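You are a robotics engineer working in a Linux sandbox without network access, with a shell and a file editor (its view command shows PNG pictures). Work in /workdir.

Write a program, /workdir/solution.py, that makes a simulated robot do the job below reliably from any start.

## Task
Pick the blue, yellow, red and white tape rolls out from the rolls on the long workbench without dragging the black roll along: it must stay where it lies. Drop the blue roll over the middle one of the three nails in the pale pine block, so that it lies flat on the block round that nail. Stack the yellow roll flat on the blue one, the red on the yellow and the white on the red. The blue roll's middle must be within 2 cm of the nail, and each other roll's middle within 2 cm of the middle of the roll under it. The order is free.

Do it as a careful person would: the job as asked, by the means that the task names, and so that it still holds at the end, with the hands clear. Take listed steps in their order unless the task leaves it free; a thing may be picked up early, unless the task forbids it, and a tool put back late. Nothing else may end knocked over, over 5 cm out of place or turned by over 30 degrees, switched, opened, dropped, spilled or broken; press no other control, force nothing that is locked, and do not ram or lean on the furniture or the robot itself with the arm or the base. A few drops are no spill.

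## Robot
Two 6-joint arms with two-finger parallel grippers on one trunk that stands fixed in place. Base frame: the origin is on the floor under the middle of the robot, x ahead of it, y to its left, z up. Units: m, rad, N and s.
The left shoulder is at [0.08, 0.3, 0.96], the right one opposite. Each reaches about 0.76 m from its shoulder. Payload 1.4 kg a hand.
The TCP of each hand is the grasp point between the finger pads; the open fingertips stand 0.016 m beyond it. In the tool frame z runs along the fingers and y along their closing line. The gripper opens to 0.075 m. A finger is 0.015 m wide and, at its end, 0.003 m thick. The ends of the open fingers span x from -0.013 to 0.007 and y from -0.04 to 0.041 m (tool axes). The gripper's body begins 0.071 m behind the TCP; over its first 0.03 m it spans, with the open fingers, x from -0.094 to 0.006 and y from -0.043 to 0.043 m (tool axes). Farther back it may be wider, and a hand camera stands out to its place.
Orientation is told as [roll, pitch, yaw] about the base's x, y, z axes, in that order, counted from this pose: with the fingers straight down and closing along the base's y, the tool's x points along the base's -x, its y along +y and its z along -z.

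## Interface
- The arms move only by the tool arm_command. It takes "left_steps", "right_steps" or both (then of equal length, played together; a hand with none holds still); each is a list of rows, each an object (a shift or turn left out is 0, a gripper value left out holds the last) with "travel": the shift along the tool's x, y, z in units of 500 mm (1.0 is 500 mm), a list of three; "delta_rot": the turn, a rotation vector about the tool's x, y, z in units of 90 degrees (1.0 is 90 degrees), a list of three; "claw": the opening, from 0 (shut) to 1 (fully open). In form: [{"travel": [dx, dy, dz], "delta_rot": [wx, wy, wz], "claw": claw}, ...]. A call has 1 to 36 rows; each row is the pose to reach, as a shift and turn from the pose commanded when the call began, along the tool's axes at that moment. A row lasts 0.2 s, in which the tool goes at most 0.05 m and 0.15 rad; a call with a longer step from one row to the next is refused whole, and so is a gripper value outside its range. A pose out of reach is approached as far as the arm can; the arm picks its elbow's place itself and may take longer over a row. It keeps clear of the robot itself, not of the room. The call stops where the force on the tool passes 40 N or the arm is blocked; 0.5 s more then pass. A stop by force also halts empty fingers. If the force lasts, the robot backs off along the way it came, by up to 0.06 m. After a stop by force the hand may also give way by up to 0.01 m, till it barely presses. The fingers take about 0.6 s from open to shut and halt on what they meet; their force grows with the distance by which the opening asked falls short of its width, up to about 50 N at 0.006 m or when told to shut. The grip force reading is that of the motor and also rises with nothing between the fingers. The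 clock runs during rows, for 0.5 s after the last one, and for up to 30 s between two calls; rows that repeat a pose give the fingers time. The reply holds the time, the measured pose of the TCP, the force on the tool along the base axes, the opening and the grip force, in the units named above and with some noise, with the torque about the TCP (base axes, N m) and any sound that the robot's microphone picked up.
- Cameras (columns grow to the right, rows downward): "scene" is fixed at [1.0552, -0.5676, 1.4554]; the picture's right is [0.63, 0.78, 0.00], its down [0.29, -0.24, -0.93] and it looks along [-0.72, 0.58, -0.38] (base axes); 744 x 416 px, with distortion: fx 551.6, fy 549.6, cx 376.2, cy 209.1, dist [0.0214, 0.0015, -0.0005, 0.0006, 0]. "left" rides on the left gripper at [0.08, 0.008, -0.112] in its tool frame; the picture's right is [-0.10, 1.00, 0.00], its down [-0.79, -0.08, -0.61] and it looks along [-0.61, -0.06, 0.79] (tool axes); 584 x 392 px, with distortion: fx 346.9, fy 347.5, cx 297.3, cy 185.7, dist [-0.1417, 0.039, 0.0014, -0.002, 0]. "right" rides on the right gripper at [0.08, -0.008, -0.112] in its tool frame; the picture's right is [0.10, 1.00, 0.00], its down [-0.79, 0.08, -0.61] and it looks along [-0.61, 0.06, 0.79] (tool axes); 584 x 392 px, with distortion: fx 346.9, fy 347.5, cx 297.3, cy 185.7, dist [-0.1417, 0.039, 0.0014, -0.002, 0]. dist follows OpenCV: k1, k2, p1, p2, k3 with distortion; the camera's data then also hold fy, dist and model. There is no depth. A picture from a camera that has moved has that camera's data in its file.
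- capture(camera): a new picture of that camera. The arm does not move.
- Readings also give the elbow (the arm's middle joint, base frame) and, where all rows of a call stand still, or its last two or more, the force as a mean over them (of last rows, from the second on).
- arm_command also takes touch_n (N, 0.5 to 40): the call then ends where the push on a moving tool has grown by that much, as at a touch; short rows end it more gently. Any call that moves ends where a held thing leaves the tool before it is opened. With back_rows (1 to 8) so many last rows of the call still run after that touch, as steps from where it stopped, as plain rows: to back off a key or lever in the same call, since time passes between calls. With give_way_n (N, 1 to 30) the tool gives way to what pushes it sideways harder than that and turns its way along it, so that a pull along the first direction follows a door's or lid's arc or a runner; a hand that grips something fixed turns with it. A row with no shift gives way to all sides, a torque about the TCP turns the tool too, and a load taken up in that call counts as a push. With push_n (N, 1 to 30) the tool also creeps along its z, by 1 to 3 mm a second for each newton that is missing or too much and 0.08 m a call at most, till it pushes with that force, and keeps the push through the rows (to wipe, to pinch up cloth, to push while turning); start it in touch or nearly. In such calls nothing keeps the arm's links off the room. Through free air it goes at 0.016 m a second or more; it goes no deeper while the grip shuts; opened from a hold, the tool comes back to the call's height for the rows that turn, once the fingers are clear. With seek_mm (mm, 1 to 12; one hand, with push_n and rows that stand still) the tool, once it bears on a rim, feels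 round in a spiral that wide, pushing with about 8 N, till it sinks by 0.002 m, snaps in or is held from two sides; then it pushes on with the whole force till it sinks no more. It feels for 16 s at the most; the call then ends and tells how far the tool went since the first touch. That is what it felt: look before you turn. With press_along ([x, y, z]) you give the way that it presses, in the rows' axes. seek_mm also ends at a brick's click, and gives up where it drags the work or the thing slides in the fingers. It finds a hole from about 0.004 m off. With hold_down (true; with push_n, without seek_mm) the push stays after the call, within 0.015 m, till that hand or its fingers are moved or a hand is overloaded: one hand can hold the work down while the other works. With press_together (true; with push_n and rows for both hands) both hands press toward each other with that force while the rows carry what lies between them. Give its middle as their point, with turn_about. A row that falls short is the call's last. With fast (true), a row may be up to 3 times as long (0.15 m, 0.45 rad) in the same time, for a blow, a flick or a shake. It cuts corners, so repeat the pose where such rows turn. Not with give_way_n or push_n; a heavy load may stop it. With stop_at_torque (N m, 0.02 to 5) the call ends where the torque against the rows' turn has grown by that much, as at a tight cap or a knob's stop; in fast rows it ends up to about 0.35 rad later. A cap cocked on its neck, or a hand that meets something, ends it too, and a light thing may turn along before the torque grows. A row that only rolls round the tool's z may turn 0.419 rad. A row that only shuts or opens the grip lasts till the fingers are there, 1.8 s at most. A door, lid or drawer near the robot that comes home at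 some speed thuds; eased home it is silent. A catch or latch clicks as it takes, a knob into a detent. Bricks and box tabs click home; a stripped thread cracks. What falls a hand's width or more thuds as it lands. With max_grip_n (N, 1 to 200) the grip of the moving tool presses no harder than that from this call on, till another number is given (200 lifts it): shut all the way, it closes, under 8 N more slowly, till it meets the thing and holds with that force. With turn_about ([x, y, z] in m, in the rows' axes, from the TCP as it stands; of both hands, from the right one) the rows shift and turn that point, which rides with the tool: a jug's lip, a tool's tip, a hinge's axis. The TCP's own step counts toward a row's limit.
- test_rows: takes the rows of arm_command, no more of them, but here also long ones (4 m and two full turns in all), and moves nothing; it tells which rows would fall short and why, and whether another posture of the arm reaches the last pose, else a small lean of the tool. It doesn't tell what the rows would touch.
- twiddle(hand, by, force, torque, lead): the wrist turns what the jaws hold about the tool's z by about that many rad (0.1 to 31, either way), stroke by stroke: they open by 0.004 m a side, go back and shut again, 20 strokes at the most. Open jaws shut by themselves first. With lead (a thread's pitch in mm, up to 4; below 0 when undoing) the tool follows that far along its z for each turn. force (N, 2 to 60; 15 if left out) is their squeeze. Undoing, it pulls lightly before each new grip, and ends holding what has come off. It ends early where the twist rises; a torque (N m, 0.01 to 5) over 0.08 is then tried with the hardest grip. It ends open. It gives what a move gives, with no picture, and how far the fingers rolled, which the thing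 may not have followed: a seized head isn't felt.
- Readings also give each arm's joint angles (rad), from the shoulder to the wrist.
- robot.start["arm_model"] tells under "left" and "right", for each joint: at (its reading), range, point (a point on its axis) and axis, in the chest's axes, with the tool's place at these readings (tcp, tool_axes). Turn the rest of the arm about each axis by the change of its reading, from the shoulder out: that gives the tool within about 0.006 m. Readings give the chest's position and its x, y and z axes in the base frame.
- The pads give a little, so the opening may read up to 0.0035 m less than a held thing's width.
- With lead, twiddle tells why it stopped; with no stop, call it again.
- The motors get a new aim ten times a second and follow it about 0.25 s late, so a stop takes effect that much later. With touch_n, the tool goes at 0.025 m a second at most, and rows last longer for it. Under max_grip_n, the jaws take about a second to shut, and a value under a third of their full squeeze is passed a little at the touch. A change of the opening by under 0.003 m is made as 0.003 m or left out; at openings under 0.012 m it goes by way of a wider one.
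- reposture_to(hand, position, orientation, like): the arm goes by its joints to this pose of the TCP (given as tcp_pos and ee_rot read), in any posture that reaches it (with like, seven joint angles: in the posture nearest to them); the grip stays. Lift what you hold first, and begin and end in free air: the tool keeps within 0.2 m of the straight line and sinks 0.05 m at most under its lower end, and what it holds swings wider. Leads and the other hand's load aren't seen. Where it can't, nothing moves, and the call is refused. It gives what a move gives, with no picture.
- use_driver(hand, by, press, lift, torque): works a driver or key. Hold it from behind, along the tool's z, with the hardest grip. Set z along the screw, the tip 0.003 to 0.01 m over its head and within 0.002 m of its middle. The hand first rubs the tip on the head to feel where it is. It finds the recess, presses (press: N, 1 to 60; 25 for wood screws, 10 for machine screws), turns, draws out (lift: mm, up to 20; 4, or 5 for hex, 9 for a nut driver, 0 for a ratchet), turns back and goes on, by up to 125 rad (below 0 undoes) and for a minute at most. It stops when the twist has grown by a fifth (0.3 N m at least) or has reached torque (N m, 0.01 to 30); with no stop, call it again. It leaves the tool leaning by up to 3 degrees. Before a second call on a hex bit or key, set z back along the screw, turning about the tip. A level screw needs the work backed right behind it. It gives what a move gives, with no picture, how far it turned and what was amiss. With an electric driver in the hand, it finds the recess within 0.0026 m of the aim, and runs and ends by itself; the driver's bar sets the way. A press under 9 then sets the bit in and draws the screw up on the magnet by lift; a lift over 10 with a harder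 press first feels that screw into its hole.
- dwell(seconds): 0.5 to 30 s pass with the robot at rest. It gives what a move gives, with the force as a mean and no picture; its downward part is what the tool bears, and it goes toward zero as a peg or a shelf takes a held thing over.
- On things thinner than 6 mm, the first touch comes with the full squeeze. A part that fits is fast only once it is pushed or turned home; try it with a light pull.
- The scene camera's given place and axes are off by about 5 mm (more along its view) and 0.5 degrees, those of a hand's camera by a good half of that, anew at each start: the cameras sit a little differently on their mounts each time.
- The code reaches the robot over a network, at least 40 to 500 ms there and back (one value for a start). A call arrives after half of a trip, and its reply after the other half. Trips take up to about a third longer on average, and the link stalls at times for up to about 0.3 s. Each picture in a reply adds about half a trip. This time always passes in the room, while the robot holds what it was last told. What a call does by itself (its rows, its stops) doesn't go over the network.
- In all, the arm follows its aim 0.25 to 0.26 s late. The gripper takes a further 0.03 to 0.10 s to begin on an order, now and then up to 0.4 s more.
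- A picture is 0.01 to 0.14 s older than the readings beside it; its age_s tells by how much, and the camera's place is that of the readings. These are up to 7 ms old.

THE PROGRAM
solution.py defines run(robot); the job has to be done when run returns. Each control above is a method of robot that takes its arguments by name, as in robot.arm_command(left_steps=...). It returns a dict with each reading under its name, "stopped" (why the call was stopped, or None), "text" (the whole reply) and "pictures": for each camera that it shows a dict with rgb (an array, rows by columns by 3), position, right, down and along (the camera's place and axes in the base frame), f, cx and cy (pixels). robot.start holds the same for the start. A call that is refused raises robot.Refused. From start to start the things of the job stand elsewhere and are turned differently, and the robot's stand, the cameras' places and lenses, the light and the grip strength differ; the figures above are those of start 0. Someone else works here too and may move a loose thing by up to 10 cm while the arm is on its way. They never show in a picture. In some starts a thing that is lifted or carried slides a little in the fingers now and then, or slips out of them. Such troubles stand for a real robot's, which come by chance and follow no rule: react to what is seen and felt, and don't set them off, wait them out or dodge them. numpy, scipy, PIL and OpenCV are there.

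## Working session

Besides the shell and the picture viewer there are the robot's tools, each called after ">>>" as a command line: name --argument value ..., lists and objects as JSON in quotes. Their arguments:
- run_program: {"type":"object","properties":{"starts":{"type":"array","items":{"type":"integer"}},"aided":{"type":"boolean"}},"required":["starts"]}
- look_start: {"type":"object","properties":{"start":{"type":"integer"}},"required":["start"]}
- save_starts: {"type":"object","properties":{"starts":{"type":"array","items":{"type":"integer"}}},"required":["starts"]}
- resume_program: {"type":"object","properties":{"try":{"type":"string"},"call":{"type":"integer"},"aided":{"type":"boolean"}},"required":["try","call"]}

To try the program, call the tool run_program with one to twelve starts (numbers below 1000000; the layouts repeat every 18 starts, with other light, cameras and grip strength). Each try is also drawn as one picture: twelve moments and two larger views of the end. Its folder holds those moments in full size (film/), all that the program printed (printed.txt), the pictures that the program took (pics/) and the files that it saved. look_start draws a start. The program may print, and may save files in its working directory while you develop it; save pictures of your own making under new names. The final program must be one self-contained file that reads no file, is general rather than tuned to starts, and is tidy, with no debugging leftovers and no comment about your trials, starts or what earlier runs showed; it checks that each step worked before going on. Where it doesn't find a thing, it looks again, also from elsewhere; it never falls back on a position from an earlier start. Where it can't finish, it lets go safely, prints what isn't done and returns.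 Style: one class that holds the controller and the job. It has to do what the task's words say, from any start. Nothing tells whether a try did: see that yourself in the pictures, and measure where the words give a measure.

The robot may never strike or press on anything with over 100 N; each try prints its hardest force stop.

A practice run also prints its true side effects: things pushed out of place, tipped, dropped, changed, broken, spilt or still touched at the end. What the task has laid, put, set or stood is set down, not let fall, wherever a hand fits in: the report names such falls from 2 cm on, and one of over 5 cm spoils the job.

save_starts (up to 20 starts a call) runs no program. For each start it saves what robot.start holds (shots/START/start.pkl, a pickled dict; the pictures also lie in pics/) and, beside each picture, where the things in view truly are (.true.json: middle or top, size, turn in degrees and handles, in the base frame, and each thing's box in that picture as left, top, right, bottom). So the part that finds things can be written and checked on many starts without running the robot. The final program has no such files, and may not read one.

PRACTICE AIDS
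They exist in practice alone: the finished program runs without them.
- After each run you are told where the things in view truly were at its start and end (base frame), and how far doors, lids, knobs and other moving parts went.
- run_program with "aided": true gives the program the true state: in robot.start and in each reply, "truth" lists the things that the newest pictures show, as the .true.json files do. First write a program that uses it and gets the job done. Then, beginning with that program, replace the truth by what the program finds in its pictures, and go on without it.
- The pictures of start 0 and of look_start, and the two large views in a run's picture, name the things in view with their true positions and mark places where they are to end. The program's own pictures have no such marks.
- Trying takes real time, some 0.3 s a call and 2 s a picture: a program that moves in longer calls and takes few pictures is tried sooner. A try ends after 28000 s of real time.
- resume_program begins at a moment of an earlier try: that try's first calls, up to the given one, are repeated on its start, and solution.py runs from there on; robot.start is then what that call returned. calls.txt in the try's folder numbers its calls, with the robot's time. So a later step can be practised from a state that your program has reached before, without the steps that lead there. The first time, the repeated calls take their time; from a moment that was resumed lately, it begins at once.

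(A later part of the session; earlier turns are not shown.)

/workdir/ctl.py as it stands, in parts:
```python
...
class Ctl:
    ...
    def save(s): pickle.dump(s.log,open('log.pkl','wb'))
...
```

View /workdir/runs/046_start274727/film.png

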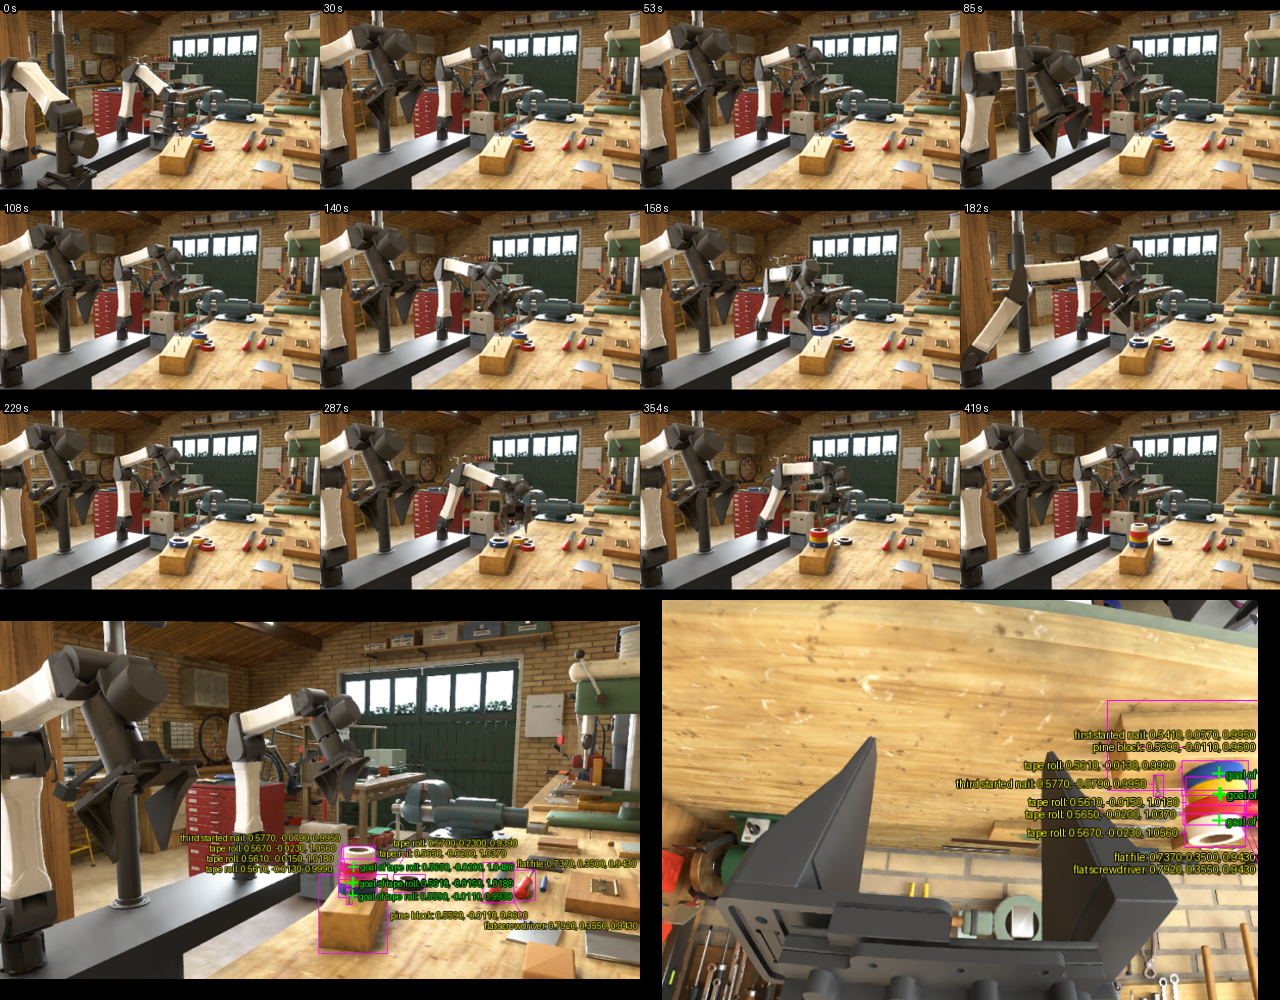

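```bash
cd /workdir && cut -c1-150 runs/046_start274727/calls.txt | head -250; ls runs/046_start274727/pics | grep png | wc -l; md5sum runs/045_*/solution.py runs/046_*/solution.py | cut -d' ' -f1 | sort | uniq -c
```

```text
1 2.2 s arm_command
2 4.3 s arm_command
3 4.5 s capture
4 8.0 s arm_command
5 8.2 s capture
6 14.5 s arm_command
7 14.7 s capture
8 17.7 s arm_command
9 21.5 s arm_command
10 21.7 s capture
11 24.8 s arm_command
12 25.0 s capture
13 30.4 s arm_command
14 30.6 s capture
15 33.4 s arm_command
16 33.6 s capture
17 36.7 s arm_command
18 41.5 s arm_command
19 41.7 s capture
20 46.9 s arm_command
21 49.7 s arm_command
22 49.9 s capture
23 53.3 s arm_command
24 57.5 s arm_command
25 57.7 s capture
26 62.3 s arm_command
27 66.5 s arm_command
28 66.7 s capture
29 71.4 s arm_command
30 74.6 s arm_command
31 74.8 s capture
32 78.4 s arm_command
33 80.4 s arm_command
34 80.6 s capture
35 83.1 s arm_command
36 85.1 s arm_command
37 85.3 s capture
38 87.8 s arm_command
39 88.0 s capture
40 90.4 s arm_command
41 90.6 s capture
42 93.3 s arm_command
43 97.9 s arm_command
44 98.1 s capture
45 102.8 s arm_command
46 105.1 s arm_command
47 105.4 s capture
48 108.5 s arm_command
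49 112.2 s arm_command
50 112.5 s capture
51 116.8 s arm_command
52 120.6 s arm_command
53 120.8 s capture
54 125.2 s arm_command
55 127.7 s arm_command
56 127.9 s capture
57 131.1 s arm_command
58 132.2 s arm_command
59 132.4 s capture
60 134.3 s arm_command
61 135.6 s arm_command
62 135.8 s capture
63 137.8 s arm_command
64 140.3 s arm_command
65 140.6 s capture
66 141.2 s capture
67 142.8 s arm_command
68 143.0 s capture
69 145.0 s arm_command
70 145.9 s arm_command
71 146.2 s capture
72 148.6 s arm_command
73 148.9 s capture
74 150.9 s arm_command
75 152.4 s arm_command
76 154.5 s arm_command
77 154.8 s capture
78 158.2 s arm_command
79 158.4 s capture
80 159.1 s capture
81 160.3 s arm_command
82 160.6 s capture
83 162.5 s arm_command
84 162.7 s capture
85 164.4 s arm_command
86 166.8 s arm_command
87 167.0 s capture
88 171.2 s arm_command
89 171.4 s capture
90 174.2 s arm_command
91 174.5 s capture
92 177.6 s arm_command
93 182.3 s arm_command
94 182.6 s capture
95 188.1 s arm_command
96 190.8 s arm_command
97 191.1 s capture
98 194.6 s arm_command
99 198.5 s arm_command
100 198.8 s capture
101 203.6 s arm_command
102 207.8 s arm_command
103 208.0 s capture
104 212.5 s arm_command
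105 215.4 s arm_command
106 215.7 s capture
107 219.4 s arm_command
108 221.3 s arm_command
109 221.6 s capture
110 224.2 s arm_command
111 226.2 s arm_command
112 226.4 s capture
113 229.0 s arm_command
114 229.2 s capture
115 231.4 s arm_command
116 231.6 s capture
117 234.1 s arm_command
118 238.7 s arm_command
119 238.9 s capture
120 244.3 s arm_command
121 246.6 s arm_command
122 246.8 s capture
123 249.9 s arm_command
124 254.1 s arm_command
125 254.3 s capture
126 258.8 s arm_command
127 262.5 s arm_command
128 262.8 s capture
129 267.1 s arm_command
130 269.5 s arm_command
131 269.7 s capture
132 272.7 s arm_command
133 273.9 s arm_command
134 274.1 s capture
135 276.0 s arm_command
136 277.3 s arm_command
137 277.6 s capture
138 279.7 s arm_command
139 282.7 s arm_command
140 282.9 s capture
141 284.8 s arm_command
142 285.0 s capture
143 287.1 s arm_command
144 288.0 s arm_command
145 288.2 s capture
146 290.5 s arm_command
147 291.4 s arm_command
148 292.4 s arm_command
149 293.3 s arm_command
150 294.2 s arm_command
151 295.1 s arm_command
152 295.4 s capture
153 297.6 s arm_command
154 299.1 s arm_command
155 301.2 s arm_command
156 301.5 s capture
157 304.9 s arm_command
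158 305.2 s capture
159 306.6 s arm_command
160 306.8 s capture
161 308.4 s arm_command
162 308.7 s capture
163 310.1 s arm_command
164 311.5 s arm_command
165 313.8 s arm_command
166 314.0 s capture
167 318.1 s arm_command
168 318.3 s capture
169 321.1 s arm_command
170 321.3 s capture
171 323.9 s arm_command
172 324.1 s capture
173 326.0 s arm_command
174 326.2 s capture
175 328.5 s arm_command
176 329.4 s arm_command
177 329.6 s capture
178 332.0 s arm_command
179 332.2 s capture
180 335.0 s arm_command
181 336.0 s arm_command
182 338.1 s arm_command
183 338.3 s capture
184 342.0 s arm_command
185 342.2 s capture
186 343.4 s arm_command
187 343.6 s capture
188 344.8 s arm_command
189 345.0 s capture
190 346.2 s arm_command
191 347.6 s arm_command
192 349.9 s arm_command
193 350.1 s capture
194 353.9 s arm_command
195 354.2 s capture
196 356.2 s arm_command
197 356.4 s capture
198 358.7 s arm_command
199 358.9 s capture
200 361.4 s arm_command
201 361.6 s capture
202 364.2 s arm_command
203 365.6 s arm_command
204 367.8 s arm_command
205 368.0 s capture
206 371.7 s arm_command
207 371.9 s capture
208 373.1 s arm_command
209 373.3 s capture
210 374.9 s arm_command
211 375.2 s capture
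212 376.3 s arm_command
213 377.6 s arm_command
214 380.1 s arm_command
215 380.3 s capture
216 382.4 s arm_command
217 382.6 s capture
218 384.1 s arm_command
219 384.3 s capture
220 386.1 s arm_command
221 387.0 s arm_command
222 387.2 s capture
223 389.6 s arm_command
224 390.5 s arm_command
225 390.8 s capture
226 393.6 s arm_command
227 395.1 s arm_command
228 397.2 s arm_command
229 397.5 s capture
230 402.6 s arm_command
231 402.8 s capture
232 403.9 s arm_command
233 404.2 s capture
234 405.5 s arm_command
235 405.8 s capture
236 407.4 s arm_command
237 409.7 s arm_command
238 410.0 s capture
239 411.9 s arm_command
240 412.1 s capture
241 416.1 s arm_command
242 416.3 s capture
243 418.9 s arm_command
95
     24 644a51dfd1d3325a1fd25baf62452a0c
```

```bash
cd /workdir && ls runs/046_start274727/pics | grep png | tr '\n' ' '; python3 - <<'E'
from PIL import Image, ImageDraw
import glob,os
fs=sorted(glob.glob('runs/046_start274727/pics/*.png'))
fs=[f for f in fs if 'scene' not in f][:60]
W,H=292,196
im=Image.new('RGB',(W*7,H*((len(fs)+6)//7)))
for i,f in enumerate(fs):
    p=Image.open(f).convert('RGB').resize((W,H))
    ImageDraw.Draw(p).text((3,3),os.path.basename(f),fill=(255,255,0))
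    im.paste(p,((i%7)*W,(i//7)*H))
im.save('pics/m_274727.png')
E
grep -n "def " solution.py | sed -n 1,200p
```

```text
000_left.png 000_right.png 000_scene.png 003_scene.png 005_left.png 008_left.png 012_right.png 014_right.png 017_scene.png 019_left.png 023_right.png 027_left.png 031_right.png 035_left.png 039_right.png 043_left.png 047_right.png 049_scene.png 051_left.png 055_right.png 059_left.png 063_right.png 067_left.png 071_right.png 075_left.png 078_right.png 082_scene.png 083_left.png 085_left.png 088_left.png 091_left.png 095_left.png 098_scene.png 099_left.png 101_left.png 103_left.png 106_left.png 109_scene.png 111_left.png 115_right.png 118_left.png 122_right.png 126_left.png 129_right.png 133_left.png 136_right.png 138_scene.png 140_left.png 143_right.png 147_left.png 150_right.png 154_left.png 157_right.png 161_left.png 164_right.png 167_left.png 169_left.png 173_left.png 180_left.png 184_left.png 187_left.png 189_left.png 191_left.png 195_left.png 197_scene.png 199_left.png 201_left.png 203_left.png 206_left.png 208_left.png 213_left.png 215_left.png 217_left.png 219_left.png 223_left.png 226_left.png 228_left.png 230_left.png 232_left.png 236_left.png 238_left.png 241_left.png 243_left.png 247_left.png 249_left.png 251_left.png 254_left.png 257_left.png 262_left.png 264_left.png 266_left.png 268_left.png 271_left.png 273_left.png 276_left.png 84:def turn(vector):
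89:def turn_vector(matrix):
93:def unit(v):
97:def ramp(value, zero, one):
101:def grid(*axes):
105:def span(half, step):
109:def along(points, pitch):
119:def roll_axis(roll):
123:def tilt_of(axis):
127:def resting_height(name, axis):
132:def nail_feet(block):
137:def slab_crossing(start, step, half):
143:def behind(points, eye, name, thing):
165:def make_view(picture):
177:def project(view, points):
187:def sample(image, pixels):
195:def in_sight(view, pixels, border=2):
199:def image_normals(view, points, directions):
205:def profiles(image, pixels, normals, offsets):
212:def tints(view):
218:def bench_tint(view):
230:def colour_maps(view, wood):
248:def roll_scores(view, name, middles, axis, things):
260:    def circle(radius, degrees, levels):
264:    def placed(local):
283:def search_roll(view, name, middles, axis, things, count=1):
305:def search_tilted_roll(view, name, middles, axes, things):
314:def nail_scores(view, feet):
324:def block_edges(block, eye):
337:def edge_scores(view, points, directions):
347:def block_score(view, block):
352:def search_block(view, guess, spread):
373:def polish_block(view, block):
387:def search_bench_edge(view):
402:def roll_contour(name, roll, eye):
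415:    def rim(angles, radius, level, lean, bevel):
433:def outline(name, thing, eye):
437:def best_offsets(strength, offsets, reach):
444:def hidden(points, eye, name, things):
448:def contour_profiles(view, name, things, offsets, zoom):
468:    def across(image, shift):
486:def match_contour(view, name, things, reach, zoom):
494:def pixel_gradient(view, points, normals):
500:def camera_jacobian(view, points, gradient):
504:def state_jacobian(view, camera, name, thing, points, gradient):
517:def finger_points(points, opening, side):
521:def fit_mount(views, given):
546:def hand_mask(view, mount, opening, margin):
559:def lean_axes(heading, lean):
564:def reach_slack(base, places, axes):
576:def hand_shape():
595:def roll_shape(name, offset, axis):
604:def outside(*gaps):
609:def distance_to(points, name, thing):
624:def clearances(shape, places, axes, obstacles):
630:def grip_poses(roll, headings, leans):
638:def risk(ease):
643:def cheapest_way(places, costs):
662:    def __init__(self, robot):
682:    def read_pose(self, hand):
688:    def thing(self, name):
691:    def things(self, *without):
695:    def loosen(self, name, sigmas):
700:    def drift(self, name, sigmas):
703:    def put(self, name, pose, tilt=0.004):
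713:    def keep_above_bench(self, name):
722:    def aim_view(self, view, camera):
726:    def middle_jacobian(self, view, camera, name):
731:    def fit(self, view, camera, name, middle):
759:    def take_view(self, camera):
781:    def visible_share(self, view, name):
789:    def telling(self, view, name, wide):
801:    def align(self, view, camera, names):
819:    def spot(self, view, camera, name, scope):
858:    def observe(self, view, camera, name, seek):
874:        def go_back(to):
907:    def holds(self, name):
910:    def tool_in(self, view, hand):
914:    def follow_held(self, view):
920:    def observe_held(self, view):
936:    def look(self, camera, seek=()):
954:    def distrust_block(self):
959:    def scene_hints(self, names):
967:    def check_block(self):
988:    def measure_edge(self):
996:    def true_pose(self, hand):
1003:    def as_read(self, hand, places, axes):
1009:    def slack(self, hand, places, axes):
1012:    def azimuth(self, hand, place):
1015:    def move(self, hand, poses, step=0.035, fine=False):
1041:    def command(self, hand, rows, aim, **options):
1050:    def trail(self, hand):
1054:    def set_claw(self, hand, *claws, **options):
1057:    def nudge(self, hand, shift):
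1063:    def miss(self, hand, place):
1066:    def settle(self, hand, place, axes, within):
1083:    def touch_down(self, hand, place):
1097:    def obstacles(self, *without):
1101:    def travel(self, hand, place, axes):
1122:    def park_pose(self, hand):
1125:    def unfold(self):
1132:    def take_hand(self, hand):
1138:    def view_pose(self, hand, target, distance, swerve=0.0):
1148:    def look_at(self, hand, target, distance, seek=(), swerve=0.0):
1153:    def viewpoints(self, missing):
1169:    def find(self, names):
1181:    def study(self, name):
1188:    def survey(self):
1207:    def ease(self, hand, places, axes, obstacles, rise):
1215:    def grips(self, roll, obstacles, rise=LIFT):
1226:    def seat(self, name):
1234:    def in_place(self, name):
1242:    def free_spots(self, name, middle, spread):
1249:    def plan(self, name, aside=False):
1260:        def transfer(ends, spot, later):
1276:    def covering(self, name):
1283:    def next_plan(self, name):
1297:    def pick(self, plan):
1303:        def grip_pose(back):
1307:        def check(telling_share=0.35):
1344:    def lift(self, hand):
1351:    def grips_roll(self):
1354:    def check_hold(self):
1369:    def goal(self, spot):
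1373:    def put_poses(self, spot, headings, tips, above):
1381:    def put_ease(self, spot, headings, tips):
1385:    def best_put(self, spot):
1393:    def spare_spot(self):
1404:    def put_down(self):
1411:        def pose(above):
1414:        def check():
1433:    def let_go(self, hand):
1446:    def recover(self):
1466:    def step(self):
1489:    def wind_up(self):
1497:    def persist(self, step, tries):
1512:    def work(self):
1525:def run(robot):
```

View /workdir/pics/m_274727.png

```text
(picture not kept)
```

```bash
cd /workdir && md5sum solution.py && python3 -m py_compile solution.py && grep -nE "open\(|truth|pickle|imwrite|\.save\(|np\.load|imread|TODO|DEBUG" solution.py; grep -nE "^(import|from|class) |print\(" solution.py; sed -n 1,20p solution.py
```

```text
644a51dfd1d3325a1fd25baf62452a0c  solution.py
12:from contextlib import suppress
13:from types import SimpleNamespace
15:import cv2
16:import numpy as np
17:from scipy.sparse import coo_matrix
18:from scipy.sparse.csgraph import dijkstra
19:from scipy.spatial.transform import Rotation
661:class TapeStacker:
1508:                print("Setback:", setback)
1517:            print("Done: the four rolls are stacked round the middle nail.")
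1520:            print(f"Not done, as {impasse}.  Rolls not in their place: {', '.join(undone) or 'none known'}.")
"""Stack the blue, yellow, red and white tape rolls round the middle nail of the pine block.

Sight: every picture is matched against models of the rolls, the block and its nails.  One
Kalman filter holds their places together with the pose error of each camera, so a hand is
steered by where it truly is rather than by where its motors read it.

Motion: the work lies near the end of the arms' reach, so a hand must lean, and it has to keep
that lean from pick to place for the roll to stay flat.  A planner picks the hand, the lean and
the headings that keep clear of everything; where none serves both ends, the roll is set down
on a free spot of the bench and gripped anew.
"""
from contextlib import suppress
from types import SimpleNamespace

import cv2
import numpy as np
from scipy.sparse import coo_matrix
from scipy.sparse.csgraph import dijkstra
from scipy.spatial.transform import Rotation
```

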